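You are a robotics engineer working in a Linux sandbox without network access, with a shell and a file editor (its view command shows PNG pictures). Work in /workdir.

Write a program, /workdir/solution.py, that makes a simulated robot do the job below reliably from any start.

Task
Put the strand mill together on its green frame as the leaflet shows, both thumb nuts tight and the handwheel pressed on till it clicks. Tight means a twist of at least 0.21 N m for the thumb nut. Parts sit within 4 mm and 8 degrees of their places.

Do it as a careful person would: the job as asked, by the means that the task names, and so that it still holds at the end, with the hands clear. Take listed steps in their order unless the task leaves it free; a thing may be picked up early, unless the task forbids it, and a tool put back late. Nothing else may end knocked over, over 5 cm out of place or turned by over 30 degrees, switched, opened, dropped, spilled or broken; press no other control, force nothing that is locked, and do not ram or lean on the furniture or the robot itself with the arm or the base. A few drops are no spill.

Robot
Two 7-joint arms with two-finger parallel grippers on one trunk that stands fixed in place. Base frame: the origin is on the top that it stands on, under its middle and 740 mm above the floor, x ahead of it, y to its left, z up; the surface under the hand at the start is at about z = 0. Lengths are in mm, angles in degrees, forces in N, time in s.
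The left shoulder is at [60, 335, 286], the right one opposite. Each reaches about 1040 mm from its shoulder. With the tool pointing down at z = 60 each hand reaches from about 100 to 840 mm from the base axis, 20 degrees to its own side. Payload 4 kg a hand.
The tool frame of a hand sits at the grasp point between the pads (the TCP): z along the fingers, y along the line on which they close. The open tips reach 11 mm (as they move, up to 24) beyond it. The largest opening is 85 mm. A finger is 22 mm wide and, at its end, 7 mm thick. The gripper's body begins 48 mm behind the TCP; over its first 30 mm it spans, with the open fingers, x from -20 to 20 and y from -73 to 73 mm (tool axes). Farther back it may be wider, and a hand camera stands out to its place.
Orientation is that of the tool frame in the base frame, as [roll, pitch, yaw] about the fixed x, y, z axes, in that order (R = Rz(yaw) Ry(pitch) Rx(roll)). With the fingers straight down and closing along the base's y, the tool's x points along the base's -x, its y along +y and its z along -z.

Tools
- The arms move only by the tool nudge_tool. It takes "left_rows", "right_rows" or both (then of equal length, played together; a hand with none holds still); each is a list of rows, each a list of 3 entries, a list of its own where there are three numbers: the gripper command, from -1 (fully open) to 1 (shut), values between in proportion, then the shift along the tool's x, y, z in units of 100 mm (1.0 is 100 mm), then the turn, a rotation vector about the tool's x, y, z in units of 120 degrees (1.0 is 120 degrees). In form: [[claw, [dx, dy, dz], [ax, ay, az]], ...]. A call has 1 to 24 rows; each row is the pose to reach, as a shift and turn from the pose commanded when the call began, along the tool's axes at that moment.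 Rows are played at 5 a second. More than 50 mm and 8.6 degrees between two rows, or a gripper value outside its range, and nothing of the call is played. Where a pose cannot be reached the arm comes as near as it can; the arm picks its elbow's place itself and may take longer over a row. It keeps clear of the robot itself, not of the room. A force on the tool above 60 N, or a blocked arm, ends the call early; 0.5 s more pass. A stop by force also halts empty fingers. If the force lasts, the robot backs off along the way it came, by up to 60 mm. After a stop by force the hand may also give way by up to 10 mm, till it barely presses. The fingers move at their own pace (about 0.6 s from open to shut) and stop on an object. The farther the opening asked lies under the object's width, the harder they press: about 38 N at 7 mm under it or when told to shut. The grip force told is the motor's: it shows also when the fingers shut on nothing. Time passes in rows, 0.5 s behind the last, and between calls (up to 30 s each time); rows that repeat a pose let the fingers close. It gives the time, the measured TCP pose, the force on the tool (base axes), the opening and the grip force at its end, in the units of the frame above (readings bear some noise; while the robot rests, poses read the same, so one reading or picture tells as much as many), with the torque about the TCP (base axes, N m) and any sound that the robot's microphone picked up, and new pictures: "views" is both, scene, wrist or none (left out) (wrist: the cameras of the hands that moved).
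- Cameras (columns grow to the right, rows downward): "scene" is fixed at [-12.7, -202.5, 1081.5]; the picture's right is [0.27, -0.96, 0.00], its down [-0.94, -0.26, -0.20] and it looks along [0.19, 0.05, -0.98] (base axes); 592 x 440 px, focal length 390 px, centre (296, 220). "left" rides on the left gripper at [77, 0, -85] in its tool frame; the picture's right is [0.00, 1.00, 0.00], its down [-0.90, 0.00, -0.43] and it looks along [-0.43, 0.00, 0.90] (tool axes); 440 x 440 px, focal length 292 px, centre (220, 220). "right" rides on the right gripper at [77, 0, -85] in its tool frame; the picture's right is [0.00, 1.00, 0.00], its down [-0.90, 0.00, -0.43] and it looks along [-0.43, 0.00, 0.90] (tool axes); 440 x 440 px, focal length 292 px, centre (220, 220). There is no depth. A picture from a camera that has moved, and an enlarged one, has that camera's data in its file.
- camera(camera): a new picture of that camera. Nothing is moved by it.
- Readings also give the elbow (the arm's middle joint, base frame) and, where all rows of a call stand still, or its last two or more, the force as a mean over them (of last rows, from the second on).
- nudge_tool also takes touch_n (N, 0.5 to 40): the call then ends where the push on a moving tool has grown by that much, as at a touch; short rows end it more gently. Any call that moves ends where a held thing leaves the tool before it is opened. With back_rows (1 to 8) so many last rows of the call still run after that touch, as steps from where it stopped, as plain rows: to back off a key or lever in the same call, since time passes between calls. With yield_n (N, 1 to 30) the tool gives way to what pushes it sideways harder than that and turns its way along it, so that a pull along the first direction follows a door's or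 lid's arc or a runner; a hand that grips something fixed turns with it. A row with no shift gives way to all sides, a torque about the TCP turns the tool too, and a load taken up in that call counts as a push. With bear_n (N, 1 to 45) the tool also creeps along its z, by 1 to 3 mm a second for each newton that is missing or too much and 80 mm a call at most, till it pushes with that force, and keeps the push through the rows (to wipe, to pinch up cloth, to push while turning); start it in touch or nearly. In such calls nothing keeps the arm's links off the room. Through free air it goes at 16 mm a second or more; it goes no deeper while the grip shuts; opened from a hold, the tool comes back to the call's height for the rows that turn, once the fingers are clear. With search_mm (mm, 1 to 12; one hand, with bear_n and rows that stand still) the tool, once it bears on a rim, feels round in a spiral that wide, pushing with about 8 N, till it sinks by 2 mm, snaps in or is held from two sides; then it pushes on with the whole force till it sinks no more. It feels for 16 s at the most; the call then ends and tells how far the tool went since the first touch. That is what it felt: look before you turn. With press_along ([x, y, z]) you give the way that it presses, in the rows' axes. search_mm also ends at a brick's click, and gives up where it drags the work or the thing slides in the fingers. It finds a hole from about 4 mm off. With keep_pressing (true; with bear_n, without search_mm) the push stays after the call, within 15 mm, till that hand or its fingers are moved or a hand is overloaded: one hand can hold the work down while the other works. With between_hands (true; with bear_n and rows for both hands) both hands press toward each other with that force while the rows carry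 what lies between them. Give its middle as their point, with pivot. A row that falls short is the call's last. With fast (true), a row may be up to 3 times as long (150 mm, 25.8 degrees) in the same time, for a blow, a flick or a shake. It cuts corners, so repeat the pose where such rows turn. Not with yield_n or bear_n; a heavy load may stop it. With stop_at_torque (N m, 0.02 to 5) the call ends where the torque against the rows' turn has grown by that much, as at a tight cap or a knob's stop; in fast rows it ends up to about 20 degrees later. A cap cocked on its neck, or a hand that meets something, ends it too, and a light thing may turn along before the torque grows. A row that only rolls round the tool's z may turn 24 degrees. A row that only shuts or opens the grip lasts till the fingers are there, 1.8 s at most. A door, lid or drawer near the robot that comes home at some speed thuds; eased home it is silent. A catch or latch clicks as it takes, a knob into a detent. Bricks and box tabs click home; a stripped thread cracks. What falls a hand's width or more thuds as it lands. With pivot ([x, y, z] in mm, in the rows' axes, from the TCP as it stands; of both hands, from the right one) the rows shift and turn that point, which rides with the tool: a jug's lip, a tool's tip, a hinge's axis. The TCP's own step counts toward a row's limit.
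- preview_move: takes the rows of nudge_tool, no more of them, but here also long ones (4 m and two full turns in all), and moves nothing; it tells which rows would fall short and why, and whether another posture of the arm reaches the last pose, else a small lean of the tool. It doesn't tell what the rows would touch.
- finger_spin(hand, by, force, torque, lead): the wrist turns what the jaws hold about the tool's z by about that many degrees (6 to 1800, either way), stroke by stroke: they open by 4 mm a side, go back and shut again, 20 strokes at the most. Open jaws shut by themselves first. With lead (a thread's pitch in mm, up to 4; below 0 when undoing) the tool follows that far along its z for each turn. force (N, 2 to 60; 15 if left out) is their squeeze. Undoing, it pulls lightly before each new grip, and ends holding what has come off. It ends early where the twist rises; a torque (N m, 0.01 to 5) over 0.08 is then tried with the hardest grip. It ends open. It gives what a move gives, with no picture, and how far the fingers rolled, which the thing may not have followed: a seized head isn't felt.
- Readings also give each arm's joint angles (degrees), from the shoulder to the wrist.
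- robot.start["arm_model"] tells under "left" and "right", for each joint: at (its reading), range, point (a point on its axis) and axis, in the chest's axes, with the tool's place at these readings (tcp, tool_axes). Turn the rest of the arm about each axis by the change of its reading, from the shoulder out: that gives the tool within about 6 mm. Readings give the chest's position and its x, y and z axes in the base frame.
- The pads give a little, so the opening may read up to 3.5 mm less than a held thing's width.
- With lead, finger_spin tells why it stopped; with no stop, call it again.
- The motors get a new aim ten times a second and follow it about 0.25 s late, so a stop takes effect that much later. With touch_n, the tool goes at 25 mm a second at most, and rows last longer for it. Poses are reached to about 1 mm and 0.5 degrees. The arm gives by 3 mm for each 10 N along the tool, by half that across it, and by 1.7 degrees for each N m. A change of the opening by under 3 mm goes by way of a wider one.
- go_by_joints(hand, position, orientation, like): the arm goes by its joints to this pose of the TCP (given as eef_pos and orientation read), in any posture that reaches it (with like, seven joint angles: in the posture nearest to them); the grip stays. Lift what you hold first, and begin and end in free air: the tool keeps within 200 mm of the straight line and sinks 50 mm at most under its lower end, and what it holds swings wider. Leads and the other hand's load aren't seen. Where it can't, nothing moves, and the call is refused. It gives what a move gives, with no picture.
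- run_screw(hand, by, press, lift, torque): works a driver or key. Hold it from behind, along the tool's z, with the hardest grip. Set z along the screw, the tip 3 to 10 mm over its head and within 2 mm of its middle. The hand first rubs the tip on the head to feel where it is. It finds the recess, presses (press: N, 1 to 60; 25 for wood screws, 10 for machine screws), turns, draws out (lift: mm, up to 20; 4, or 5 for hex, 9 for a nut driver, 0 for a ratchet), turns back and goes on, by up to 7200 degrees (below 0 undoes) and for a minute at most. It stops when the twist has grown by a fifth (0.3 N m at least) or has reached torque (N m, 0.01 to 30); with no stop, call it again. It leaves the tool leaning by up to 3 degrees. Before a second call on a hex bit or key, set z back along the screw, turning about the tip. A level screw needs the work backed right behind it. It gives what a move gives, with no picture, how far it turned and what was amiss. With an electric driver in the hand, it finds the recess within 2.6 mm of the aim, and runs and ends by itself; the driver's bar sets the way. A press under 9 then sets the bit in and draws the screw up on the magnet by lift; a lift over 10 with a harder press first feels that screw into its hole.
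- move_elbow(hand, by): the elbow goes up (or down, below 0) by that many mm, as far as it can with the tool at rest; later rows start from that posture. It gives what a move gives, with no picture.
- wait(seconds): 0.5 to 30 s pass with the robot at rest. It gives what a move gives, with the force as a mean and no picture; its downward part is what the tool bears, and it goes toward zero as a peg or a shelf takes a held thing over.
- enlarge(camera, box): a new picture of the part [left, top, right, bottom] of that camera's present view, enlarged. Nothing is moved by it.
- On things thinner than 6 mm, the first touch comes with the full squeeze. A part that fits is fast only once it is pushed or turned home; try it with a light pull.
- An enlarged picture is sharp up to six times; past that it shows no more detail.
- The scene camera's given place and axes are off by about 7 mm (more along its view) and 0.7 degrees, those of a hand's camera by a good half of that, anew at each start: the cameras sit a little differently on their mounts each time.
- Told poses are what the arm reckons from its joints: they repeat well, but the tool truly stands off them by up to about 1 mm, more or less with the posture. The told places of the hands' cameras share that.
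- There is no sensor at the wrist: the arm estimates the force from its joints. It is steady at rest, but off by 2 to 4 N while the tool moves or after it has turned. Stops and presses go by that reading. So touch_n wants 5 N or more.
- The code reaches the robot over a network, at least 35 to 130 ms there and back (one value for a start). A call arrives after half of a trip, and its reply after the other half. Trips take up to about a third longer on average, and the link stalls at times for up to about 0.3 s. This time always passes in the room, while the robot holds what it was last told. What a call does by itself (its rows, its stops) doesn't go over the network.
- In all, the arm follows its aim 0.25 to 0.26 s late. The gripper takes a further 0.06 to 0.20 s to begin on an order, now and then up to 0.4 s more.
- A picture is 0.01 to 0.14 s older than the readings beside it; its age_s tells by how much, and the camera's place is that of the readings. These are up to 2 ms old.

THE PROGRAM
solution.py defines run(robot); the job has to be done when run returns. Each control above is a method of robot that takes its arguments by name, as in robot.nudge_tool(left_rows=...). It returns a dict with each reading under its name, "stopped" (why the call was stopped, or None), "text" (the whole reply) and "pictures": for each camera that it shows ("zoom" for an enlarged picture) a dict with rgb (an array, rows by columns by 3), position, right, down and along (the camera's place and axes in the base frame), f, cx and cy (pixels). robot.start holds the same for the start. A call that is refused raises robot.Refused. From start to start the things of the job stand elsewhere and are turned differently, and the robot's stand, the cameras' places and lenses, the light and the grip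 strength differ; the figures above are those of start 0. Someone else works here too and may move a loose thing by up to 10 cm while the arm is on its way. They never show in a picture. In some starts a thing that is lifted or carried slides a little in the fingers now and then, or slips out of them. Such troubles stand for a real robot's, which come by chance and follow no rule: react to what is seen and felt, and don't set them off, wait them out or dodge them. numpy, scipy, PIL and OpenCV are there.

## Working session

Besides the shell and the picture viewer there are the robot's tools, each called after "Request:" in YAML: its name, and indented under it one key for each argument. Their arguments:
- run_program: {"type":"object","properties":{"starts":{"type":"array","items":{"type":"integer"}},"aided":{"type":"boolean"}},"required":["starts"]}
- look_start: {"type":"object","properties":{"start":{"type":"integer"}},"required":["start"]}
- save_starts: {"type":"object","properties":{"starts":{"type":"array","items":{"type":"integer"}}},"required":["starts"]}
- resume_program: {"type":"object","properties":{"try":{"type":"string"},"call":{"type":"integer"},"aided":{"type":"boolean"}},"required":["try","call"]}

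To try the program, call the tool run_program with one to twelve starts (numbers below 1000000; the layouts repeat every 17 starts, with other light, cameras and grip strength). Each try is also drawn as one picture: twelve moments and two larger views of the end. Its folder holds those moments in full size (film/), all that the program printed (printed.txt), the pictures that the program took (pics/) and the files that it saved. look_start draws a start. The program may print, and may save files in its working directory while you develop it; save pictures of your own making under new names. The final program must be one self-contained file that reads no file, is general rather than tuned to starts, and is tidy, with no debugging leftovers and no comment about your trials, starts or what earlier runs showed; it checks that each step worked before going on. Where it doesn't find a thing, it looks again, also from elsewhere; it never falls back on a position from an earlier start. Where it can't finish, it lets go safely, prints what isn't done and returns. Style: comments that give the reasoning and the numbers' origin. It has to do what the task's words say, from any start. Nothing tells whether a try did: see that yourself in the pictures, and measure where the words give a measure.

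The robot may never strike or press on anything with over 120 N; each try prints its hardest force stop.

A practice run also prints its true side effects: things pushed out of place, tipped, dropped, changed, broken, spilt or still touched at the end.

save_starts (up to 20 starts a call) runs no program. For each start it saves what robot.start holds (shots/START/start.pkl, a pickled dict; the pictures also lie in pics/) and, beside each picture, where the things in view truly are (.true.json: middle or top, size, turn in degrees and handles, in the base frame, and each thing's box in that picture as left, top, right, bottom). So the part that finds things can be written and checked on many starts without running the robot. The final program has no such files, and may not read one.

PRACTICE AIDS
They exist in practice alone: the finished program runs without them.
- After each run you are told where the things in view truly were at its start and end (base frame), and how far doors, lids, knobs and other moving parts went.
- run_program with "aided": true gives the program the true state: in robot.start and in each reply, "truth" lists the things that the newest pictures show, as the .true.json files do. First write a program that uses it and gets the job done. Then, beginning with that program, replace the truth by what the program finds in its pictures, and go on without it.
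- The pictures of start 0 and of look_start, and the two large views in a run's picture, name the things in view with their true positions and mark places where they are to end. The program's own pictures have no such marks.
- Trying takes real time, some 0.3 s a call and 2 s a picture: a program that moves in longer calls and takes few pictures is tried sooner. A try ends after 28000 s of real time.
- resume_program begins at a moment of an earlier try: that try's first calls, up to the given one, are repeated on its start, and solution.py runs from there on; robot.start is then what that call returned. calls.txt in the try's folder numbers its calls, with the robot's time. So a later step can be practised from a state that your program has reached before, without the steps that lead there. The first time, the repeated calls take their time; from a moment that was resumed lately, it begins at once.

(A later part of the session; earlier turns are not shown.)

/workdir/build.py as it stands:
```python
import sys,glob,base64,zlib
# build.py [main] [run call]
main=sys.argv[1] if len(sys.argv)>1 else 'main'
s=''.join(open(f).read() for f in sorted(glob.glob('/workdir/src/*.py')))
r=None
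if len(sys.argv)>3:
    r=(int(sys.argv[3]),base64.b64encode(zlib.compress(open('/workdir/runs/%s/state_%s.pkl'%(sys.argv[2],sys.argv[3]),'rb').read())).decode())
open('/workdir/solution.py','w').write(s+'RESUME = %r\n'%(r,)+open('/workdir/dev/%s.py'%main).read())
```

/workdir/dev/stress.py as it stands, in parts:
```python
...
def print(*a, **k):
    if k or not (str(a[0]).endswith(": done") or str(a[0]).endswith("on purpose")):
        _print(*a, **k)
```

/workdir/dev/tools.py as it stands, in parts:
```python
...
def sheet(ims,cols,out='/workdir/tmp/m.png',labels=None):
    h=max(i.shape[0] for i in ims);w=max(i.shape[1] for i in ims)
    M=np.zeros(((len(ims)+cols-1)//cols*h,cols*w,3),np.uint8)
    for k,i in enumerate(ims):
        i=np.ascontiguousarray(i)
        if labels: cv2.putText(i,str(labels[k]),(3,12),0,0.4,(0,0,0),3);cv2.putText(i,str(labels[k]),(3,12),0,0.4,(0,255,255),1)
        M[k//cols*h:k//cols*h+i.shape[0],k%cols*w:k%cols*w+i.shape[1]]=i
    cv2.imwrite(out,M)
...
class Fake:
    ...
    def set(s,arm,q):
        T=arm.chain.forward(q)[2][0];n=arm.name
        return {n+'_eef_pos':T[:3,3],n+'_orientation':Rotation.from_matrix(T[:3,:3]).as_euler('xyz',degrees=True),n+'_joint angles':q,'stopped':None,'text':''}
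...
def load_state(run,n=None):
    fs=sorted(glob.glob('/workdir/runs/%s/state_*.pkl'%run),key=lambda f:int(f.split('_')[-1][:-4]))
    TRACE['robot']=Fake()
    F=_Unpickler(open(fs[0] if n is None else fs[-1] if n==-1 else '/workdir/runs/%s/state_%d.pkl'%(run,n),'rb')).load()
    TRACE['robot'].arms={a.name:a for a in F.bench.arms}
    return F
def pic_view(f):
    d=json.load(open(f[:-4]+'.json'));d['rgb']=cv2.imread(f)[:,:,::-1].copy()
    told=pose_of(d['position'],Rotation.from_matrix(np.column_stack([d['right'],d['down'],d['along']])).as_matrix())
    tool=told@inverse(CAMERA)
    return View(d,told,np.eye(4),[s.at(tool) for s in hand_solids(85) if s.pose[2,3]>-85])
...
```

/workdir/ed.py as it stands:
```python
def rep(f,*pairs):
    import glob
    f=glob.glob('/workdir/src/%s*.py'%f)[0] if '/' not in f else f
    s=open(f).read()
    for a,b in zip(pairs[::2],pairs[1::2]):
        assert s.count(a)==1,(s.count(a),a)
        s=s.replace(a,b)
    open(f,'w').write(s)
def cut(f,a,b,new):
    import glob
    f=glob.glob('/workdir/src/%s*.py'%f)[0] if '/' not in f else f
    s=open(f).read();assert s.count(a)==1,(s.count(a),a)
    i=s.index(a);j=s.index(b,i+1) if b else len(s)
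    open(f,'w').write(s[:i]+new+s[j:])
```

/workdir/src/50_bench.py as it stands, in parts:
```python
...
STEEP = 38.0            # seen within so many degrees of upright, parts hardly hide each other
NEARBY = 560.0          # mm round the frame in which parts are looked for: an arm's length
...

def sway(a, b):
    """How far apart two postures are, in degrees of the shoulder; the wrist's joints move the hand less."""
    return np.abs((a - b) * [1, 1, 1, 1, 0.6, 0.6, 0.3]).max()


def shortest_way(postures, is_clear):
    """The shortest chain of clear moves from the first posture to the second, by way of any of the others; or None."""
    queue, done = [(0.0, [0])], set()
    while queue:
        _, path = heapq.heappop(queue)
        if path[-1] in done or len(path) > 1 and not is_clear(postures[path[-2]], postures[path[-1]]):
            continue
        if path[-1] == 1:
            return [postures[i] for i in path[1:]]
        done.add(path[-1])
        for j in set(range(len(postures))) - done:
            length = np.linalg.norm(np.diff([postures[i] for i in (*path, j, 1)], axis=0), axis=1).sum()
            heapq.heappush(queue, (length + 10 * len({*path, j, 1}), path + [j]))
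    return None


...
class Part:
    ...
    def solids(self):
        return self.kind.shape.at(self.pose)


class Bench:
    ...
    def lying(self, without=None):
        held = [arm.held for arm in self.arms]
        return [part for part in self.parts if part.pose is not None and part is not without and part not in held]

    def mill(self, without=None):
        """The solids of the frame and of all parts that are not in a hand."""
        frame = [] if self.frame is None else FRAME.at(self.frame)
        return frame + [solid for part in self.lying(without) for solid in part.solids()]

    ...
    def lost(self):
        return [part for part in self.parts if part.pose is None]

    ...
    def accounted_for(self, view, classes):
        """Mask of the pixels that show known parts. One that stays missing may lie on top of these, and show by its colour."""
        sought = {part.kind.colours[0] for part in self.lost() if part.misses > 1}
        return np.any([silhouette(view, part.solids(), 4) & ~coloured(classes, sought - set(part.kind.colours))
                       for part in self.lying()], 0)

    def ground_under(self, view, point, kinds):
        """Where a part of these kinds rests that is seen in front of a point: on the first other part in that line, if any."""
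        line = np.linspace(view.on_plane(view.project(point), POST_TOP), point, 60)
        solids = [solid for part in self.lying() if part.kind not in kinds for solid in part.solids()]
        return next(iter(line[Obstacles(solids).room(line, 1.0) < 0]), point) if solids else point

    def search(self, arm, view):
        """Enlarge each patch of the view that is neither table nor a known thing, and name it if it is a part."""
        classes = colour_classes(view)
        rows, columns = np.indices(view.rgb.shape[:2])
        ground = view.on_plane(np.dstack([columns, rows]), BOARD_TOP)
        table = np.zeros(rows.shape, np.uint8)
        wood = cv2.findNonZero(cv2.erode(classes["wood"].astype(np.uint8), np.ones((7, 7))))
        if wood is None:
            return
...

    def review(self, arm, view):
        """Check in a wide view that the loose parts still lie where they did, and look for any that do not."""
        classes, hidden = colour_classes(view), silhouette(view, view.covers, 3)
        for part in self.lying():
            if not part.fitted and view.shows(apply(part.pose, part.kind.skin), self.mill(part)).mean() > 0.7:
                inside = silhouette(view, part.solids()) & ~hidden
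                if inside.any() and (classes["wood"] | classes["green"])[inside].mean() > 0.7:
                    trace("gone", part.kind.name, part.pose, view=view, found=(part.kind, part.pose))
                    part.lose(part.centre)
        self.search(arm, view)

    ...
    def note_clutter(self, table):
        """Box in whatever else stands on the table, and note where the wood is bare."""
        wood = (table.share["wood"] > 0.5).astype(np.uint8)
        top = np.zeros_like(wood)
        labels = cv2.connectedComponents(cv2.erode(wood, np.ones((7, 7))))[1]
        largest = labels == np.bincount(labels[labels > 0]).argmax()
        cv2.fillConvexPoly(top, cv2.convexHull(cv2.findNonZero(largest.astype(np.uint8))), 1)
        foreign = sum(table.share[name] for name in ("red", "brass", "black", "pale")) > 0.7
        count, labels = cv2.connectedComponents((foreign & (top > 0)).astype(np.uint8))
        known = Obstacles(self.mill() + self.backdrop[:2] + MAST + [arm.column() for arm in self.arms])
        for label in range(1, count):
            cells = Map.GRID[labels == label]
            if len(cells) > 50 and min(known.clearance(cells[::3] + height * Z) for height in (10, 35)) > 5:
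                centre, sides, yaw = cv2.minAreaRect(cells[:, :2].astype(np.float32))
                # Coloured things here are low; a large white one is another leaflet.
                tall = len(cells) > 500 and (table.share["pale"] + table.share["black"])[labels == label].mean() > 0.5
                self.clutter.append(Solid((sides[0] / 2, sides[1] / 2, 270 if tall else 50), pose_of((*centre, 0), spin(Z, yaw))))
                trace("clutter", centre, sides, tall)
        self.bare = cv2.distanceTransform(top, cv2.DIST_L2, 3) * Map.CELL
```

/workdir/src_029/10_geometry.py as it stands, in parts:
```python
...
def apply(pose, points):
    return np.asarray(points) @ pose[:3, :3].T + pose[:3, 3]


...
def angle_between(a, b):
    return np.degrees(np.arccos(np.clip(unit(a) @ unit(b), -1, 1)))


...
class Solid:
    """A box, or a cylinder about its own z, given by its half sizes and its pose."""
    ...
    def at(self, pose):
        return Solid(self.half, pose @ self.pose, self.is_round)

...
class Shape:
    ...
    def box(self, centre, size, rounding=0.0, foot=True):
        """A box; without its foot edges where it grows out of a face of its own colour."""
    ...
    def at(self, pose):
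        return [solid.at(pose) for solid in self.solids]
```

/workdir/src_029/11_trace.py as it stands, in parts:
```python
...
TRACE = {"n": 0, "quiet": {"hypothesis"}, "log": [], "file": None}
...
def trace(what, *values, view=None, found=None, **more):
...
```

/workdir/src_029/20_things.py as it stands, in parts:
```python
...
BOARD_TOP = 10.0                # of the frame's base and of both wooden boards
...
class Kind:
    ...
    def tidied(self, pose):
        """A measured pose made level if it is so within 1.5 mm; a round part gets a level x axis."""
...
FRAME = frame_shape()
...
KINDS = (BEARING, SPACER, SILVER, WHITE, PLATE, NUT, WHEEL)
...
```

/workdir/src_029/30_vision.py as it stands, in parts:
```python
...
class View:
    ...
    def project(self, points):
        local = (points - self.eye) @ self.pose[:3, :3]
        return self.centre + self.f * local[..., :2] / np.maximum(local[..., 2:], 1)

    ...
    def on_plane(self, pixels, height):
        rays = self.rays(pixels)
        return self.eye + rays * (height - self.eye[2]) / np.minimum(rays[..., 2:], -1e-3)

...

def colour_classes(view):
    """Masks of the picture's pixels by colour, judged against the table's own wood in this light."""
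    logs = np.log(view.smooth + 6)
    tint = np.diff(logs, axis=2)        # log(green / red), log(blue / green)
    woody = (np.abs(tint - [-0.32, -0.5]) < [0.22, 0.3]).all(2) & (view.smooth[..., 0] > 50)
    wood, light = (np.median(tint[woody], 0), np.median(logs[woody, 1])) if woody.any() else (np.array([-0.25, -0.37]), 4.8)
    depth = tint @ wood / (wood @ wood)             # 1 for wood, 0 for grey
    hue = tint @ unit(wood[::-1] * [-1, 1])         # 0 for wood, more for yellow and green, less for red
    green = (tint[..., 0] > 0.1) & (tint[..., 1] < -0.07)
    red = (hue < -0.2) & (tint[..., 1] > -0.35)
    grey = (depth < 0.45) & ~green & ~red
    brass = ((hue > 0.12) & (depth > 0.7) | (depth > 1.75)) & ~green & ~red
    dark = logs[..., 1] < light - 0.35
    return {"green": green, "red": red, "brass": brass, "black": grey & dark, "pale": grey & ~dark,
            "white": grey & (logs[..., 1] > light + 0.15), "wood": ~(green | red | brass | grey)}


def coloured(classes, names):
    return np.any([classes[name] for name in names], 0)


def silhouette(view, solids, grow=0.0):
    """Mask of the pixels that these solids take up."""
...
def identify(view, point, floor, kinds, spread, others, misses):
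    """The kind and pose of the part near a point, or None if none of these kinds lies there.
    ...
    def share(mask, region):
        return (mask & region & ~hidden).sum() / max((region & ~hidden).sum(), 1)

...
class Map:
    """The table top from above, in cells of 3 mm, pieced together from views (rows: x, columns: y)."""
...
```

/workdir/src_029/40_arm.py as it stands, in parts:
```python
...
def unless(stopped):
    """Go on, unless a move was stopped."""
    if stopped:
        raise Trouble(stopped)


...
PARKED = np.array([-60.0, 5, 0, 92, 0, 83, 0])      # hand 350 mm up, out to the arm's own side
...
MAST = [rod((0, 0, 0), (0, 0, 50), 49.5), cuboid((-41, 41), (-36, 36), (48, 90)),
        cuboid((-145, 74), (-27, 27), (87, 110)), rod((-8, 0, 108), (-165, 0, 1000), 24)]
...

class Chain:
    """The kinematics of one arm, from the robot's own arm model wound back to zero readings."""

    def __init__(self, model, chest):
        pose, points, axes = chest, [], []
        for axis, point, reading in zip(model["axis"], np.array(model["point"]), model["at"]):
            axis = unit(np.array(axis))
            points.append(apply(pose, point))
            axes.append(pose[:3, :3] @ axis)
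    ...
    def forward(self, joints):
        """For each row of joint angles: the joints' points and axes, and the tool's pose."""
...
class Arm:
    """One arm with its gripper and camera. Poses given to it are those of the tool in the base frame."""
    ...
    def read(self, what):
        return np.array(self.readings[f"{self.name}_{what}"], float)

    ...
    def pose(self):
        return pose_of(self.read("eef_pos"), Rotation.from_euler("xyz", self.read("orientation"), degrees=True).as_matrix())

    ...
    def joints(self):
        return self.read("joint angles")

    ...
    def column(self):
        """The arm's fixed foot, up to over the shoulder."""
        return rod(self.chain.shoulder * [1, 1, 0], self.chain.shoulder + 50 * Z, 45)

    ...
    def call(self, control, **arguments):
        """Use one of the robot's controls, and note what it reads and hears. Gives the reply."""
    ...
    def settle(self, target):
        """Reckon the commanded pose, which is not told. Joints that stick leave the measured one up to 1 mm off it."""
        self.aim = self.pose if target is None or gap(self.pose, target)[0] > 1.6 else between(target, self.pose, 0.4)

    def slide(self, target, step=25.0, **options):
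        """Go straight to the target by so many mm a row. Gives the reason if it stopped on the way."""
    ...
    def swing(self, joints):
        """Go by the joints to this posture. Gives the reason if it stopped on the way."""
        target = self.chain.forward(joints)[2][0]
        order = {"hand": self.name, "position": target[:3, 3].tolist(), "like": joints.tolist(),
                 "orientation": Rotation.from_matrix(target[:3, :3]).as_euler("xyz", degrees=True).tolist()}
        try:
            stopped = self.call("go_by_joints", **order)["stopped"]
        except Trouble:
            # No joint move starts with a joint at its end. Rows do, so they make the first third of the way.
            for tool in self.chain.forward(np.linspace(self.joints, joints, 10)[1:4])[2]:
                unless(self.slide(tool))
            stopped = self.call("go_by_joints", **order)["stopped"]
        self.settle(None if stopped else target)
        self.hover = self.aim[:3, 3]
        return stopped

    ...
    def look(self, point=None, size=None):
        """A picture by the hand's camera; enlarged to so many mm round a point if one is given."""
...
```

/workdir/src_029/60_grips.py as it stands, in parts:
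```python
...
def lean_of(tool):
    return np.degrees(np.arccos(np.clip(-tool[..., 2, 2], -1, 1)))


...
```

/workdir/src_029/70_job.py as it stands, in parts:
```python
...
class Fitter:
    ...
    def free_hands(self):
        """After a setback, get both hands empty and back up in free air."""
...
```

```bash
cd /workdir && cat > tmp/ref2.py <<'E'
exec(open('/workdir/dev/tools.py').read())
class Stop(Exception): pass
def sw(self,j):
    T=self.chain.forward(np.linspace(self.joints,j,9))[2]
    P=T[:,:3,3]
    print('  from',self.joints.round(),'to',j.round(),'tcp',P[0].round(),P[-1].round(),'lean',lean_of(T).round(),'off',np.linalg.norm(P-np.linspace(P[0],P[-1],9),axis=1).max().round())
    self.readings.update(TRACE['robot'].set(self,j))
Arm.swing=sw
Arm.open_to=lambda s,w:None
Arm.withdraw=lambda s:None
def sl(s,*a,**k): raise Stop
Arm.slide=sl
for run,n in (('030_start199',648),('030_start199',654),('030_start202',714),('030_start202',721),('030_start207',220),('030_start207',997),('030_start207',1004),('030_start209',537)):
    F=load_state(run,n);print(run,n)
    try: F.free_hands()
    except Stop: pass
E
python3 tmp/ref2.py; grep -B8 -A6 "clear way" runs/030_start207/trace.txt | head -30 | cut -c1-170
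```

```text
030_start199 648
  from [ 13.  13.  -5. 112.  90. -38. -56.] to [ 27.  12.   6. 104.  28.  13. -79.] tcp [530.  14. 381.] [ 644. -138.  372.] lean [64. 66. 67. 67. 66. 64. 62. 58. 53.] off 69.0
  from [ 27.  12.   6. 104.  28.  13. -79.] to [  42.   11.   18.   96.  -34.   64. -102.] tcp [ 644. -138.  372.] [396.   2. 339.] lean [53. 47. 41. 35. 30. 26. 24. 25. 30.] off 65.0
  from [  42.   11.   18.   96.  -34.   64. -102.] to [ 26.  29.  -2. 116. -54.  32. -72.] tcp [396.   2. 339.] [396.   2. 129.] lean [30. 31. 31. 32. 32. 32. 31. 31. 30.] off 22.0
030_start199 654
  from [ 15.  13.  -4. 109.  68. -20. -62.] to [ 35.  11.  -2.  96.  34.  34. -26.] tcp [618. -32. 410.] [586. -53. 393.] lean [67. 67. 65. 64. 61. 58. 55. 51. 47.] off 43.0
  from [ 35.  11.  -2.  96.  34.  34. -26.] to [55. 10.  0. 82.  0. 88. 10.] tcp [586. -53. 393.] [281. -12. 380.] lean [47. 42. 37. 31. 25. 19. 13.  6.  0.] off 32.0
  from [55. 10.  0. 82.  0. 88. 10.] to [49. 56. -0. 57.  6. 96. 10.] tcp [281. -12. 380.] [401.  21. 129.] lean [ 0.  4.  7. 11. 15. 19. 22. 26. 30.] off 28.0
030_start202 714
  from [ 70.  35.  -2. 111. -84. -28.   5.] to [ 63.  42.  -1.  86. -34.  34.  18.] tcp [380. 174. 153.] [253. 294. 142.] lean [45. 44. 44. 43. 42. 40. 37. 34. 30.] off 75.0
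  from [ 63.  42.  -1.  86. -34.  34.  18.] to [57. 49. -0. 60. 16. 97. 32.] tcp [253. 294. 142.] [396.  28. 198.] lean [30. 25. 19. 13.  9. 10. 15. 22. 30.] off 50.0
  from [57. 49. -0. 60. 16. 97. 32.] to [57. 53. -0. 65. 16. 89. 29.] tcp [396.  28. 198.] [396.  28. 128.] lean [30. 30. 30. 30. 30. 30. 30. 30. 30.] off 1.0
030_start202 721
  from [ 72.  26. -10. 106. -83. -19.  17.] to [ 27.  36.   4. 101. -41.  55. -56.] tcp [258. 289. 271.] [404.  -1. 128.] lean [52. 50. 48. 44. 41. 37. 33. 31. 30.] off 83.0
030_start207 220
  from [ 63.  53.  23.  41.  80. -44. -16.] to [ 57.  36.   0.  76.  36.   5. -57.] tcp [ 411. -513.  490.] [ 523. -343.  375.] lean [83. 87. 88. 88. 86. 83. 78. 71. 64.] off 87.0
  from [ 57.  36.   0.  76.  36.   5. -57.] to [ 50.  19. -22. 111.  -8.  53. -97.] tcp [ 523. -343.  375.] [129. -26. 189.] lean [64. 57. 48. 40. 31. 23. 15. 11. 13.] off 66.0
  from [ 50.  19. -22. 111.  -8.  53. -97.] to [ 21.  21.   5. 120. -11.  38. -97.] tcp [129. -26. 189.] [396. 199. 126.] lean [13. 13. 12. 11. 10.  9.  8.  6.  5.] off 46.0
030_start207 997
  from [ 22.  21.  -4. 121. 111. -53. -24.] to [ 32.   7. -12. 104.  60.  -1. -27.] tcp [302. -51. 233.] [ 515. -107.  489.] lean [51. 52. 55. 58. 61. 64. 67. 69. 70.] off 60.0
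  from [ 32.   7. -12. 104.  60.  -1. -27.] to [ 45.  16.  -8. 106.  22.  34. -31.] tcp [ 515. -107.  489.] [423. -33. 246.] lean [70. 66. 62. 57. 51. 46. 40. 34. 27.] off 36.0
  from [ 45.  16.  -8. 106.  22.  34. -31.] to [ 57.  26.  -3. 109. -15.  70. -35.] tcp [423. -33. 246.] [130.  42. 171.] lean [27. 21. 14.  7.  1.  7. 14. 21. 28.] off 36.0
  from [ 57.  26.  -3. 109. -15.  70. -35.] to [ 45.  31.   2. 109. -23.  65. -29.] tcp [130.  42. 171.] [207.  36. 139.] lean [28. 28. 29. 29. 29. 29. 30. 30. 30.] off 4.0
030_start207 1004
  from [ 16.   5.  -2. 133.  95. -40. -24.] to [ 29.  15.   2. 127.  29.   7. -31.] tcp [372.  17. 283.] [480. 136. 181.] lean [53. 53. 53. 52. 49. 46. 42. 37. 32.] off 68.0
  from [ 29.  15.   2. 127.  29.   7. -31.] to [ 41.  25.   6. 122. -38.  54. -38.] tcp [480. 136. 181.] [205.  43. 139.] lean [32. 26. 19. 12.  5.  6. 13. 21. 30.] off 65.0
030_start209 537
  from [ 56.  44.  -3. 102.  80. -22. -28.] to [87. 46. -3. 86. 49. 60. 62.] tcp [299. 287. 113.] [264. 204. 133.] lean [45. 41. 39. 37. 36. 36. 36. 37. 39.] off 65.0
felt <-0.8 70.5 63.7 | -0.1 -0.0 179.9> -0.82 [3.80 1.80 2.50] (cpu 184)
confirm black spacer block <0.9 -0.5 -0.9 | 0.5 -0.1 -0.0> 0.98 #77 (cpu 184)
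STEP right spacer block 336 838.30 (cpu 184)
try 336 (cpu 184)
inspect black spacer block <11.3 -266.6 15.1 | -90.0 -16.3 119.7> <11.8 -265.8 16.1 | -89.6 -16.7 119.4> #78 (cpu 188)
inspect black spacer block <11.3 -266.6 15.1 | -90.0 -16.3 119.7> <10.5 -267.0 14.6 | -89.6 -15.7 119.9> #79 (cpu 191)
inspected <11.4 -266.2 18.0 | -89.6 -16.3 119.5> -2.15 (cpu 191)
draw out left <11.4 -266.2 18.0 | -89.6 -16.3 119.5> <-14.2 -247.2 59.8 | 180.0 0.0 180.0> <-66.1 -277.2 59.8 | 180.0 0.0 180.0> 0.00 (cpu 194)
TROUBLE the left arm has no clear way (cpu 201)
try 347 (cpu 201)
inspect black spacer block <11.4 -266.2 18.0 | -89.6 -16.3 119.5> <11.3 -265.7 15.9 | 89.1 16.8 -60.8> #80 (cpu 203)
inspect black spacer block <11.4 -266.2 18.0 | -89.6 -16.3 119.5> <10.2 -267.0 14.5 | -90.5 15.8 -60.3> #81 (cpu 207)
inspected <11.0 -266.2 18.1 | 89.3 16.3 -60.6> -2.39 (cpu 207)
draw out left <11.0 -266.2 18.1 | 89.3 16.3 -60.6> <-14.5 -247.1 59.9 | 180.0 0.0 80.0> <1.1 -189.2 59.9 | 180.0 0.0 80.0> 0.00 (cpu 210)
TROUBLE the left arm has no clear way (cpu 215)
try 358 (cpu 215)
inspect black spacer block <11.0 -266.2 18.1 | 89.3 16.3 -60.6> <11.6 -265.9 16.1 | 91.1 -16.8 119.3> #82 (cpu 218)
inspect black spacer block <11.0 -266.2 18.1 | 89.3 16.3 -60.6> <10.8 -266.5 14.5 | 90.3 -16.1 119.6> #83 (cpu 221)
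inspected <11.4 -266.1 18.1 | 90.7 -16.2 119.4> -2.55 (cpu 221)
draw out left <11.4 -266.1 18.1 | 90.7 -16.2 119.4> <-13.0 -253.6 61.4 | -180.0 10.0 100.0> <2.6 -195.7 61.4 | -180.0 10.0 100.0> 10.00 (cpu 225)
on <-13.8 -254.1 58.0 | 179.9 10.0 100.1> [-1.30 -1.20 1.80] (cpu 226)
--
felt <1.2 0.7 95.7 | 0.1 0.3 179.7> 0.66 [0.90 -1.20 -1.80] (cpu 363)
confirm top plate <-1.4 -0.8 0.6 | -0.2 0.1 -0.3> 0.95 #154 (cpu 363)
STEP left thumb nut 658 1673.10 (cpu 363)
try 658 (cpu 363)
inspect thumb nut <-6.2 -234.0 15.9 | -0.0 0.0 -77.6> <-7.5 -236.1 13.5 | -0.7 0.5 -180.0> #155 (cpu 364)
inspect thumb nut <-6.2 -234.0 15.9 | -0.0 0.0 -77.6> <-7.3 -236.1 14.4 | -0.4 0.2 -1.8> #156 (cpu 366)
inspected <-7.3 -236.0 15.0 | -0.0 0.0 128.4> -1.03 (cpu 366)
plan thumb nut left <0.7 1.2 11.2 | 180.0 5.0 60.0> 28.00 46.00 5.00 5.00 <196.2 -69.8 116.0 | 0.0 0.0 0.0> (cpu 368)
```

```bash
cd /workdir && grep -h ^clutter runs/030_start204/trace.txt | cut -c1-80; echo; for r in runs/028_* runs/030_*; do awk -v r=$r '/^clutter/{gsub(/[\[\]]/,""); if ($3>-150 || $2<150) print r,$0}' $r/trace.txt; done | cut -c1-90; python3 - <<'E'
from ed import rep,cut
cut('50','    def search(self, arm, view):','    def review(self, arm, view):','''    def patches(self, view, classes):
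        """Masks of the patches in a view that are neither table nor a known thing."""
        wood = cv2.findNonZero(cv2.erode(classes["wood"].astype(np.uint8), np.ones((7, 7))))
        if wood is None:
            return
        table = cv2.fillConvexPoly(np.zeros(view.rgb.shape[:2], np.uint8), cv2.convexHull(wood), 1)
        odd = (table > 0) & ~(classes["wood"] | classes["green"] | self.accounted_for(view, classes))
        odd &= ~silhouette(view, view.covers + self.backdrop[:2], 3)
        odd &= ~silhouette(view, [solid for solid in FRAME.at(self.frame) if solid.is_round], 1)
        # A part that touches the clutter makes a patch of its own only once that is cut away.
        for mask in (odd, odd & ~silhouette(view, [Solid((*box.half[:2], BOARD_TOP), box.pose) for box in self.clutter])):
            mask = cv2.morphologyEx(mask.astype(np.uint8), cv2.MORPH_CLOSE, np.ones((3, 3)))
            count, labels = cv2.connectedComponents(cv2.morphologyEx(mask, cv2.MORPH_OPEN, np.ones((3, 3))))
            yield from (labels == label for label in range(1, count))

    def search(self, arm, view):
        """Enlarge each patch of the view that has the size and colour of a missing part, and see whether it is one."""
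        classes, tried = colour_classes(view), []
        ground = view.on_plane(np.dstack(np.indices(view.rgb.shape[:2])[::-1]), BOARD_TOP)
        while self.lost():
            for patch in self.patches(view, classes):
                centre, sides, _ = cv2.minAreaRect(ground[patch][:, :2].astype(np.float32))
                point, length = np.array([*centre, BOARD_TOP]), max(sides)
                kinds = [kind for kind in KINDS if any(part.kind is kind for part in self.lost())
                         and kind.radius * 0.9 < length < 2 * kind.radius + 70 and min(sides) > 11
                         and coloured(classes, kind.colours)[patch].mean() > 0.35]
                if (not kinds or any(np.linalg.norm(point - old) < 6 for old in tried)
                        or angle_between(view.eye - point, Z) > STEEP or np.linalg.norm(point - self.frame[:3, 3]) > NEARBY):
                    continue
                tried.append(point)
                point = self.ground_under(view, point, kinds)
                close = arm.look(point, max(length, 2 * max(kind.radius for kind in kinds)) + 45)
                close.covers = view.covers
                misses = max(part.misses for part in self.lost() if part.kind in kinds)
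                found = identify(close, point, point[2] - 2, kinds, max(20, length / 3), self.mill(), misses)
                trace("search", point, sides, [k.name for k in kinds], found and (found[0].name, found[1]), view=close, found=found)
                if found and self.note_part(*found):
                    break       # with this part known, what is left of its patch may be another
            else:
                return

    def note_part(self, kind, pose):
        """Take a find for a missing part, unless it is a known one seen again. Tells whether it was new."""
        centre = apply(pose, kind.middle)
        if any(np.linalg.norm(part.centre - centre) < 14 for part in self.lying()):
            return False
        next(part for part in self.lost() if part.kind is kind).pose = kind.tidied(pose)
        # Unrecognised, it may have been boxed in as clutter.
        self.clutter = [box for box in self.clutter
                        if np.linalg.norm((box.pose[:3, 3] - centre)[:2]) + box.half[:2].max() > kind.radius + 25]
        return True

''')
cut('40','''        try:
            stopped = self.call("go_by_joints", **order)["stopped"]
        except Trouble:''','''        self.settle(None if stopped else target)''','''        for third in np.split(self.chain.forward(np.linspace(self.joints, joints, 10)[1:])[2], 3):
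            with contextlib.suppress(Trouble):
                stopped = self.call("go_by_joints", **order)["stopped"]
                break
            # A joint move is refused with a joint at its end or the wrist straight, so rows make a third of the same way.
            for tool in third:
                unless(self.slide(tool))
        else:
            stopped = f"the {self.name} arm came out in another posture" if sway(self.joints, joints) > 15 else None
''')
s=open('src/50_bench.py').read();i=s.index('def sway');j=s.index('def shortest_way');sw=s[i:j]
open('src/50_bench.py','w').write(s[:i]+s[j:])
rep('40','class Chain:',sw+'class Chain:')
E
grep -n "^try\|DROP" runs/030_start204/trace.txt | tail -14 | head -6; grep -B9 -m1 "no way there" runs/030_start207/trace.txt | grep "^try"
```

```text
clutter [320.75 -728.97] [80.53 217.18] False (cpu 63)
clutter [213.00 -547.50] [87.00 6.00] False (cpu 63)
clutter [252.00 -591.00] [6.00 174.00] False (cpu 63)
clutter [289.50 -594.00] [162.00 9.00] False (cpu 63)
clutter [466.50 -579.00] [195.00 192.00] False (cpu 63)
clutter [574.50 -759.00] [102.00 189.00] True (cpu 63)

runs/028_start24 clutter -84.10 185.11 34.33 315.63 True (cpu 77)
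runs/028_start24 clutter -79.50 -126.00 198.00 21.00 False (cpu 77)
runs/028_start24 clutter 706.45 506.38 50.82 22.92 False (cpu 77)
runs/028_start44 clutter 354.48 728.44 262.73 136.59 True (cpu 77)
runs/028_start44 clutter 676.21 721.98 74.99 82.46 False (cpu 77)
runs/030_start199 clutter 281.98 594.52 396.63 33.55 True (cpu 83)
runs/030_start199 clutter 527.60 607.19 55.56 34.35 False (cpu 83)
runs/030_start199 clutter 634.50 591.00 99.00 24.00 False (cpu 83)
runs/030_start201 clutter 381.02 729.62 276.91 139.21 True (cpu 77)
runs/030_start201 clutter 672.31 730.12 74.69 99.41 False (cpu 77)
runs/030_start202 clutter 276.62 618.28 574.49 192.82 True (cpu 72)
runs/030_start202 clutter 554.92 784.70 18.31 50.19 False (cpu 72)
runs/030_start202 clutter 643.52 601.34 113.97 44.72 False (cpu 72)
runs/030_start207 clutter 240.06 549.61 314.76 153.94 True (cpu 68)
runs/030_start207 clutter 254.44 453.62 42.24 19.83 False (cpu 68)
runs/030_start207 clutter 632.30 812.26 58.25 23.79 False (cpu 68)
runs/030_start207 clutter 661.52 182.57 657.17 98.11 True (cpu 68)
runs/030_start207 clutter 675.76 725.63 31.68 120.41 False (cpu 68)
316:DROP thumb nut <403.6 -204.2 131.4 | 180.0 -0.2 3.2> (cpu 313)
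319:try 693 (cpu 313)
347:try 755 (cpu 326)
356:DROP handwheel <398.7 -424.3 148.7 | 164.3 9.7 -92.7> (cpu 338)
359:try 776 (cpu 338)
362:try 822 (cpu 352)
```

```bash
cd /workdir && cat > tmp/v2.py <<'E'
exec(open('/workdir/dev/tools.py').read())
ims=[]
for run,k in (('030_start202',0),('030_start207',0),('030_start199',0),('028_start24',2)):
    b=load_state(run,-1).bench
    f=[f for f in sorted(glob.glob(f'/workdir/runs/{run}/pics/0??_left.png')) if '000' not in f][k]
    v=pic_view(f);im=np.ascontiguousarray(v.rgb[:,:,::-1])
    for s in b.clutter:
        P=apply(s.pose,np.array([[1,1,0],[1,-1,0],[-1,-1,0],[-1,1,0]])*s.half)
        cv2.polylines(im,[v.project(P).astype(np.int32)],True,(255,0,255),1)
    ims.append(cv2.resize(im,(360,360)))
sheet(ims,4)
E
python3 tmp/v2.py
```

```text
(no output)
```

View /workdir/tmp/m.png

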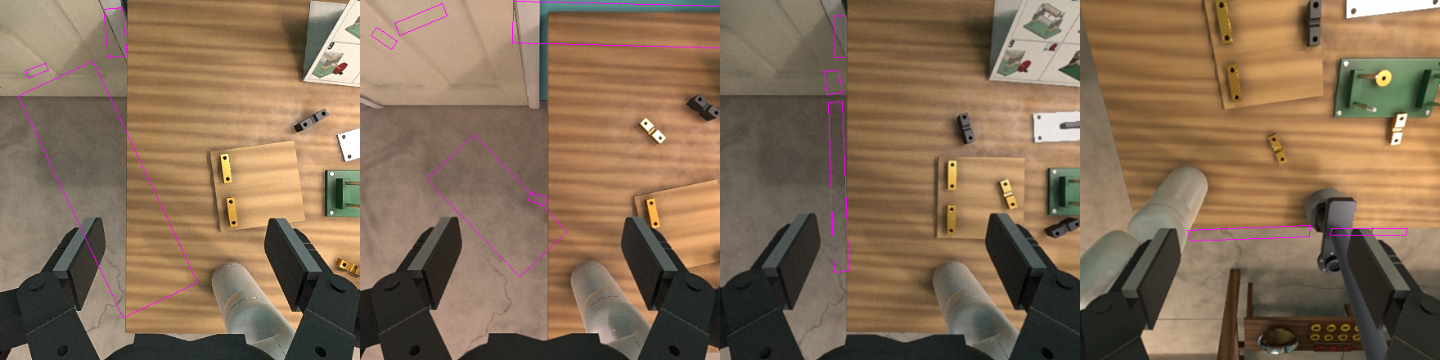

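```bash
cd /workdir && cat > tmp/tab.py <<'E'
exec(open('/workdir/dev/tools.py').read())
import inspect as I
src=open('/workdir/src/30_vision.py').read();src=src[src.index('def colour_classes'):src.index('def coloured')]
exec(src.replace('return {"green"','return {"w7":~(green|red|brass|grey)&(depth>0.7),"w8":~(green|red|brass|grey)&(depth>0.8),"green"'))
for r in sorted(glob.glob('runs/02[568]_*')+glob.glob('runs/030_*')):
    run=r[5:]
    try:b=load_state(run,-1).bench
    except Exception: continue
    fs=[f for f in sorted(glob.glob(f'{r}/pics/0??_*.png')) if '000' not in f and 'zoom' not in f][:6]
    V=[pic_view(f) for f in fs]
    for v in V: v.covers+=MAST+[a.column() for a in b.arms]
    m=Map(V,0);o=[]
    for nm in ('wood','w7','w8'):
        wood=(m.share[nm]>0.5).astype(np.uint8)
        labels=cv2.connectedComponents(cv2.erode(wood,np.ones((7,7))))[1]
        P=Map.GRID[labels==np.bincount(labels[labels>0]).argmax()]-b.frame[:3,3]
        o.append('%4d %4d %4d %4d'%(P[:,0].min(),P[:,0].max(),P[:,1].min(),P[:,1].max()))
    if len({round(int(x.split()[k])/25) for x in o for k in (3,)})>1 or np.ptp([int(x.split()[0]) for x in o])>12 or run.endswith('start0'): print(run,' | '.join(o))
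E
python3 tmp/tab.py
```

```text
025_start0 -326  447 -723  563 | -323  447 -723  560 | -320  447 -723  560
025_start10 -329  447 -919  751 | -326  447 -919  559 | -326  447 -919  559
025_start12 -330  446 -823  565 | -327  446 -823  559 | -327  446 -823  559
025_start13 -328  469 -773  567 | -325  466 -773  564 | -322  466 -773  561
025_start14 -327  446 -922  568 | -321  446 -922  562 | -321  446 -712  559
025_start15 -332  447 -825  665 | -326  447 -825  560 | -326  447 -825  560
025_start8 -336  446 -723  566 | -333  446 -723  560 | -330  446 -723  560
026_start20 -340  469 -672  563 | -328  466 -672  560 | -325  466 -672  560
026_start22 -324  497 -822  851 | -318  467 -822  557 | -318  467 -822  554
026_start27 -333  446 -919  751 | -327  446 -919  568 | -327  446 -919  565
026_start40 -329  447 -1122  551 | -326  447 -915  551 | -323  447 -915    2
028_start24 -375  446 -723  953 | -327  446 -723  557 | -327  446 -723  554
028_start29 -333  446 -822  563 | -330  446 -822  560 | -330  446 -822  560
028_start31 -329  447 -925  568 | -326  447 -925  562 | -323  447 -712  562
028_start44 -330  446 -916  751 | -327  446 -916  559 | -324  446 -916  559
030_start199 -323  447 -819  680 | -317  447 -819  557 | -317  447 -819  557
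030_start200 -341  465 -769  568 | -329  462 -769  565 | -326  462 -769  565
030_start201 -329  447 -922  748 | -326  447 -922  565 | -323  447 -718  565
030_start202 -335  447 -822  818 | -332  447 -822  557 | -329  447 -822  557
030_start207 -340  496 -670  997 | -340  463 -670  562 | -340  463 -670  559
030_start209 -328  466 -822  566 | -328  466 -822  554 | -325  466 -822  554
030_start211 -342  446 -723  563 | -339  446 -723  557 | -336  446 -723  557
```

```bash
cd /workdir && python3 - <<'E'
from ed import rep
rep('30','''    return {"green": green, "red": red, "brass": brass, "black": grey & dark, "pale": grey & ~dark,
            "white": grey & (logs[..., 1] > light + 0.15), "wood": ~(green | red | brass | grey)}
''','''    rest = ~(green | red | brass | grey)            # under warm light, this may take in some of the floor
    return {"green": green, "red": red, "brass": brass, "black": grey & dark, "pale": grey & ~dark,
            "white": grey & (logs[..., 1] > light + 0.15), "wood": rest, "table": rest & (depth > 0.7)}
''')
rep('50','wood = (table.share["wood"] > 0.5)','wood = (table.share["table"] > 0.5)')
E
cat > tmp/tab2.py <<'E'
exec(open('/workdir/dev/tools.py').read())
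TRACE['quiet'].add('clutter')
for r in sorted(glob.glob('runs/02[68]_*')+glob.glob('runs/030_*')):
    run=r[5:];b=load_state(run,-1).bench
    n=sorted(int(f.split('_')[-1][:-4]) for f in glob.glob(r+'/state_*'))[1];b=load_state(run,n).bench
    fs=[f for f in sorted(glob.glob(f'{r}/pics/0??_*.png')) if '000' not in f and 'zoom' not in f][:6]
    V=[pic_view(f) for f in fs]
    for v,f in zip(V,fs): v.covers+=MAST+[a.column() for a in b.arms]+b.arms['left' in f].solids(PARKED)
    old=len(b.clutter);b.clutter=[];b.note_clutter(Map(V,0))
    odd=[(s.pose[:2,3].round(),s.half.round()) for s in b.clutter if s.pose[1,3]>b.frame[1,3]-380 or s.pose[0,3]<50]
    print(run[9:],old,len(b.clutter),odd or '',end=' | ')
E
python3 tmp/tab2.py; python3 build.py main 030_start204 776
```

```text
18 7 9 [(array([-88., 560.]), array([ 6., 31., 50.])), (array([ -86., -564.]), array([30.,  9., 50.]))] | 19 6 6  | 20 6 7 [(array([ -91., -566.]), array([34.,  8., 50.])), (array([672., -98.]), array([28.,  9., 50.]))] | 21 7 8 [(array([ -81., -560.]), array([28., 10., 50.]))] | 22 10 8 [(array([ -81., -559.]), array([32., 11., 50.]))] | 23 9 10  | 27 7 4  | 40 8 6  | 24 7 4  | 25 6 6  | 26 4 4  | 28 5 5  | 29 4 4  | 30 6 8 [(array([ -81., -562.]), array([22.,  9., 50.]))] | 31 6 5  | 32 5 4  | 33 5 5  | 34 4 5  | 38 6 7 [(array([ -81., -558.]), array([35.,  9., 50.]))] | 44 5 4  | 199 10 6  | 200 7 7  | 201 7 4  | 202 8 5  | 203 4 4  | 204 6 6  | 207 11 7 [(array([-114.,   58.]), array([40.,  3., 50.])), (array([670., -98.]), array([28., 14., 50.]))] | 209 8 8  | 211 4 3  | 215 6 6  | 
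```

Request:
resume_program:
  try: "030_start204"
  call: 776

```text
start 204: the program ran to its end; ended at 3884 s after 303 calls; force stops 0; side effects: none; picture: runs/031_start204/film.png
truly, at the start (base frame, mm): brass bearing block middle [46.0, -202.0, 8.0], turned 177.0 degrees; black spacer block middle [195.0, 176.0, 26.0], turned -56.0 degrees; brass bearing block middle [239.0, 246.0, 18.0], turned -90.0 degrees; brass bearing block middle [364.0, 187.0, 18.0], turned -52.0 degrees; black spacer block middle [154.0, -3.0, 16.0], turned -136.0 degrees; brass bearing block middle [339.0, 247.0, 18.0], turned -90.0 degrees; top plate middle [400.0, -76.0, 15.0], turned -91.0 degrees; silver grooved roller middle [224.0, -351.0, 32.0], turned 4.0 degrees; white grooved roller middle [291.0, -341.0, 32.0], turned -3.0 degrees; thumb nut middle [321.0, -145.0, 18.0], turned 176.0 degrees; thumb nut middle [411.0, -206.0, 8.0], turned 73.0 degrees; red handwheel middle [368.0, -429.0, 38.0], turned -179.0 degrees; mill leaflet middle [581.0, -108.0, 133.0], turned -81.0 degrees; block board middle [289.0, 176.0, 5.0], turned -90.0 degrees; window lid middle [465.0, -575.0, 17.0], turned -90.0 degrees; gold divider middle [327.0, -575.0, 22.0], turned -90.0 degrees
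truly, at the end (base frame, mm): 
handwheel: the handwheel does not come to lie right
handwheel: no finger reaches the handwheel
handwheel: no finger reaches the handwheel
handwheel: no finger reaches the handwheel
handwheel: no finger reaches the handwheel
handwheel: no finger reaches the handwheel
handwheel: no finger reaches the handwheel
handwheel: no finger reaches the handwheel
handwheel: no finger reaches the handwheel
handwheel: no finger reaches the handwheel
hands clear: done
NOT DONE: handwheel
```

```bash
cd /workdir && grep -v "^try\|^inspect \|^call" runs/031_start204/trace.txt | head -24 | cut -c1-175
```

```text
STEP handwheel 776 2270.40 (cpu 1)
search [354.97 -482.92 10.00] [59.71 51.78] [handwheel] [handwheel <359.6 -484.4 20.8 | 116.5 -5.2 -61.5>] #1 (cpu 14)
inspected <360.8 -483.9 21.5 | 116.5 -4.4 -61.5> -1.10 (cpu 30)
draw out right <360.8 -483.9 21.5 | 116.5 -4.4 -61.5> <383.0 -463.2 66.2 | -171.3 5.0 -99.6> <383.0 -403.2 66.2 | -171.3 5.0 -99.6> 10.00 (cpu 33)
on <382.9 -463.0 62.3 | -171.2 4.9 -99.8> [-1.30 -0.90 -0.80] (cpu 33)
out <383.7 -406.0 39.0 | -170.9 5.0 -99.8> [-1.50 -7.10 5.70] (cpu 33)
search [355.31 -483.57 10.00] [58.81 50.89] [handwheel] [handwheel <359.6 -484.9 19.2 | 63.4 -3.2 100.2>] #4 (cpu 43)
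inspected <360.5 -484.0 21.3 | 117.0 -5.7 -60.2> -1.47 (cpu 59)
draw out right <360.5 -484.0 21.3 | 117.0 -5.7 -60.2> <382.0 -462.7 66.1 | 171.3 -5.0 80.4> <382.0 -402.7 66.1 | 171.3 -5.0 80.4> 10.00 (cpu 62)
on <382.0 -462.6 62.4 | 171.2 -5.0 80.3> [-1.60 -0.50 -1.60] (cpu 62)
out <382.8 -406.0 34.1 | 170.9 -4.6 80.0> [-0.30 -7.50 8.70] (cpu 62)
search [355.34 -482.23 10.00] [58.55 52.85] [handwheel] [handwheel <358.9 -484.0 20.0 | 116.4 -6.4 -61.2>] #7 (cpu 72)
inspected <359.7 -483.8 19.9 | 110.4 -18.7 -32.9> -3.57 (cpu 94)
draw out right <359.7 -483.8 19.9 | 110.4 -18.7 -32.9> <378.7 -461.6 64.7 | -171.3 5.0 -79.6> <378.7 -401.6 64.7 | -171.3 5.0 -79.6> 10.00 (cpu 97)
on <378.6 -461.3 61.3 | -171.3 5.1 -79.5> [-0.10 0.30 1.00] (cpu 97)
out <384.6 -414.0 28.6 | -170.6 3.3 -80.4> [1.10 -18.40 2.70] (cpu 97)
search [352.71 -489.63 10.00] [71.45 53.99] [handwheel] [handwheel <359.2 -484.0 20.4 | 116.7 -5.6 -61.2>] #10 (cpu 109)
inspected <359.6 -483.7 21.1 | 117.4 -5.2 -60.8> -1.26 (cpu 132)
draw out right <359.6 -483.7 21.1 | 117.4 -5.2 -60.8> <378.1 -461.4 66.1 | 171.3 -5.0 100.4> <378.1 -401.4 66.1 | 171.3 -5.0 100.4> 10.00 (cpu 136)
on <378.2 -461.6 62.2 | 171.4 -5.0 100.6> [0.40 1.70 -1.10] (cpu 136)
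out <384.0 -415.0 25.2 | 170.9 -3.4 99.6> [1.60 -24.00 4.70] (cpu 136)
search [345.82 -500.84 10.00] [96.06 52.60] [handwheel] [handwheel <359.7 -484.7 19.8 | 116.7 -5.4 -60.4>] #13 (cpu 151)
inspected <360.4 -484.6 21.2 | 117.3 -5.5 -59.9> -1.12 (cpu 170)
draw out right <360.4 -484.6 21.2 | 117.3 -5.5 -59.9> <375.4 -461.8 66.1 | -171.3 5.0 -59.6> <375.4 -401.8 66.1 | -171.3 5.0 -59.6> 10.00 (cpu 174)
```

```bash
cd /workdir && grep -A2 -h -E "^still.* 0\.[0-6][0-9] #" runs/030_*/trace.txt | cut -c1-150; python3 final.py; cp solution.py tmp/final_032.py
```

```text
still thumb nut <200.0 34.9 25.5 | -87.9 -0.2 -86.3> 0.46 #283 (cpu 566)
search [321.38 -444.38 38.07] [26.61 59.82] [thumb nut] None #284 (cpu 567)
search [239.58 -477.04 10.00] [13.32 15.17] [thumb nut] None #285 (cpu 568)
--
still brass bearing block <311.9 326.2 13.7 | 173.9 2.6 -175.5> 0.45 #38 (cpu 94)
search [312.36 329.39 10.00] [20.56 65.48] [brass bearing block] [brass bearing block <311.7 327.0 15.4 | -178.8 -0.3 0.7>] #39 (cpu 99)
still brass bearing block <291.2 428.7 4.9 | 0.8 -0.8 54.7> 0.99 #40 (cpu 99)
--
still black spacer block <252.4 203.9 24.9 | -91.7 4.9 -29.6> 0.64 #42 (cpu 99)
still black spacer block <103.7 20.3 12.3 | 179.6 -0.2 -162.6> 0.99 #43 (cpu 99)
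still top plate <325.9 24.9 -2.3 | -0.5 0.1 -1.6> 0.94 #44 (cpu 100)
--
still brass bearing block <312.6 284.9 14.4 | -173.6 -0.8 -14.8> 0.42 #52 (cpu 121)
search [316.69 292.04 10.00] [24.00 68.05] [brass bearing block] [brass bearing block <314.0 289.7 14.3 | 178.8 0.4 165.2>] #53 (cpu 125)
search [277.30 50.42 10.00] [39.68 15.21] [brass bearing block] None #54 (cpu 129)
--
still brass bearing block <409.6 261.4 15.9 | -163.4 -3.7 -16.1> 0.38 #67 (cpu 145)
search [414.31 267.80 10.00] [24.76 69.98] [brass bearing block] [brass bearing block <410.8 266.6 13.8 | 178.4 0.7 165.1>] #68 (cpu 151)
still brass bearing block <313.1 291.1 15.0 | 178.6 1.1 164.9> 0.98 #69 (cpu 151)
unused def run
2131 lines; longest 130 over 130: [] over 120: 52
```

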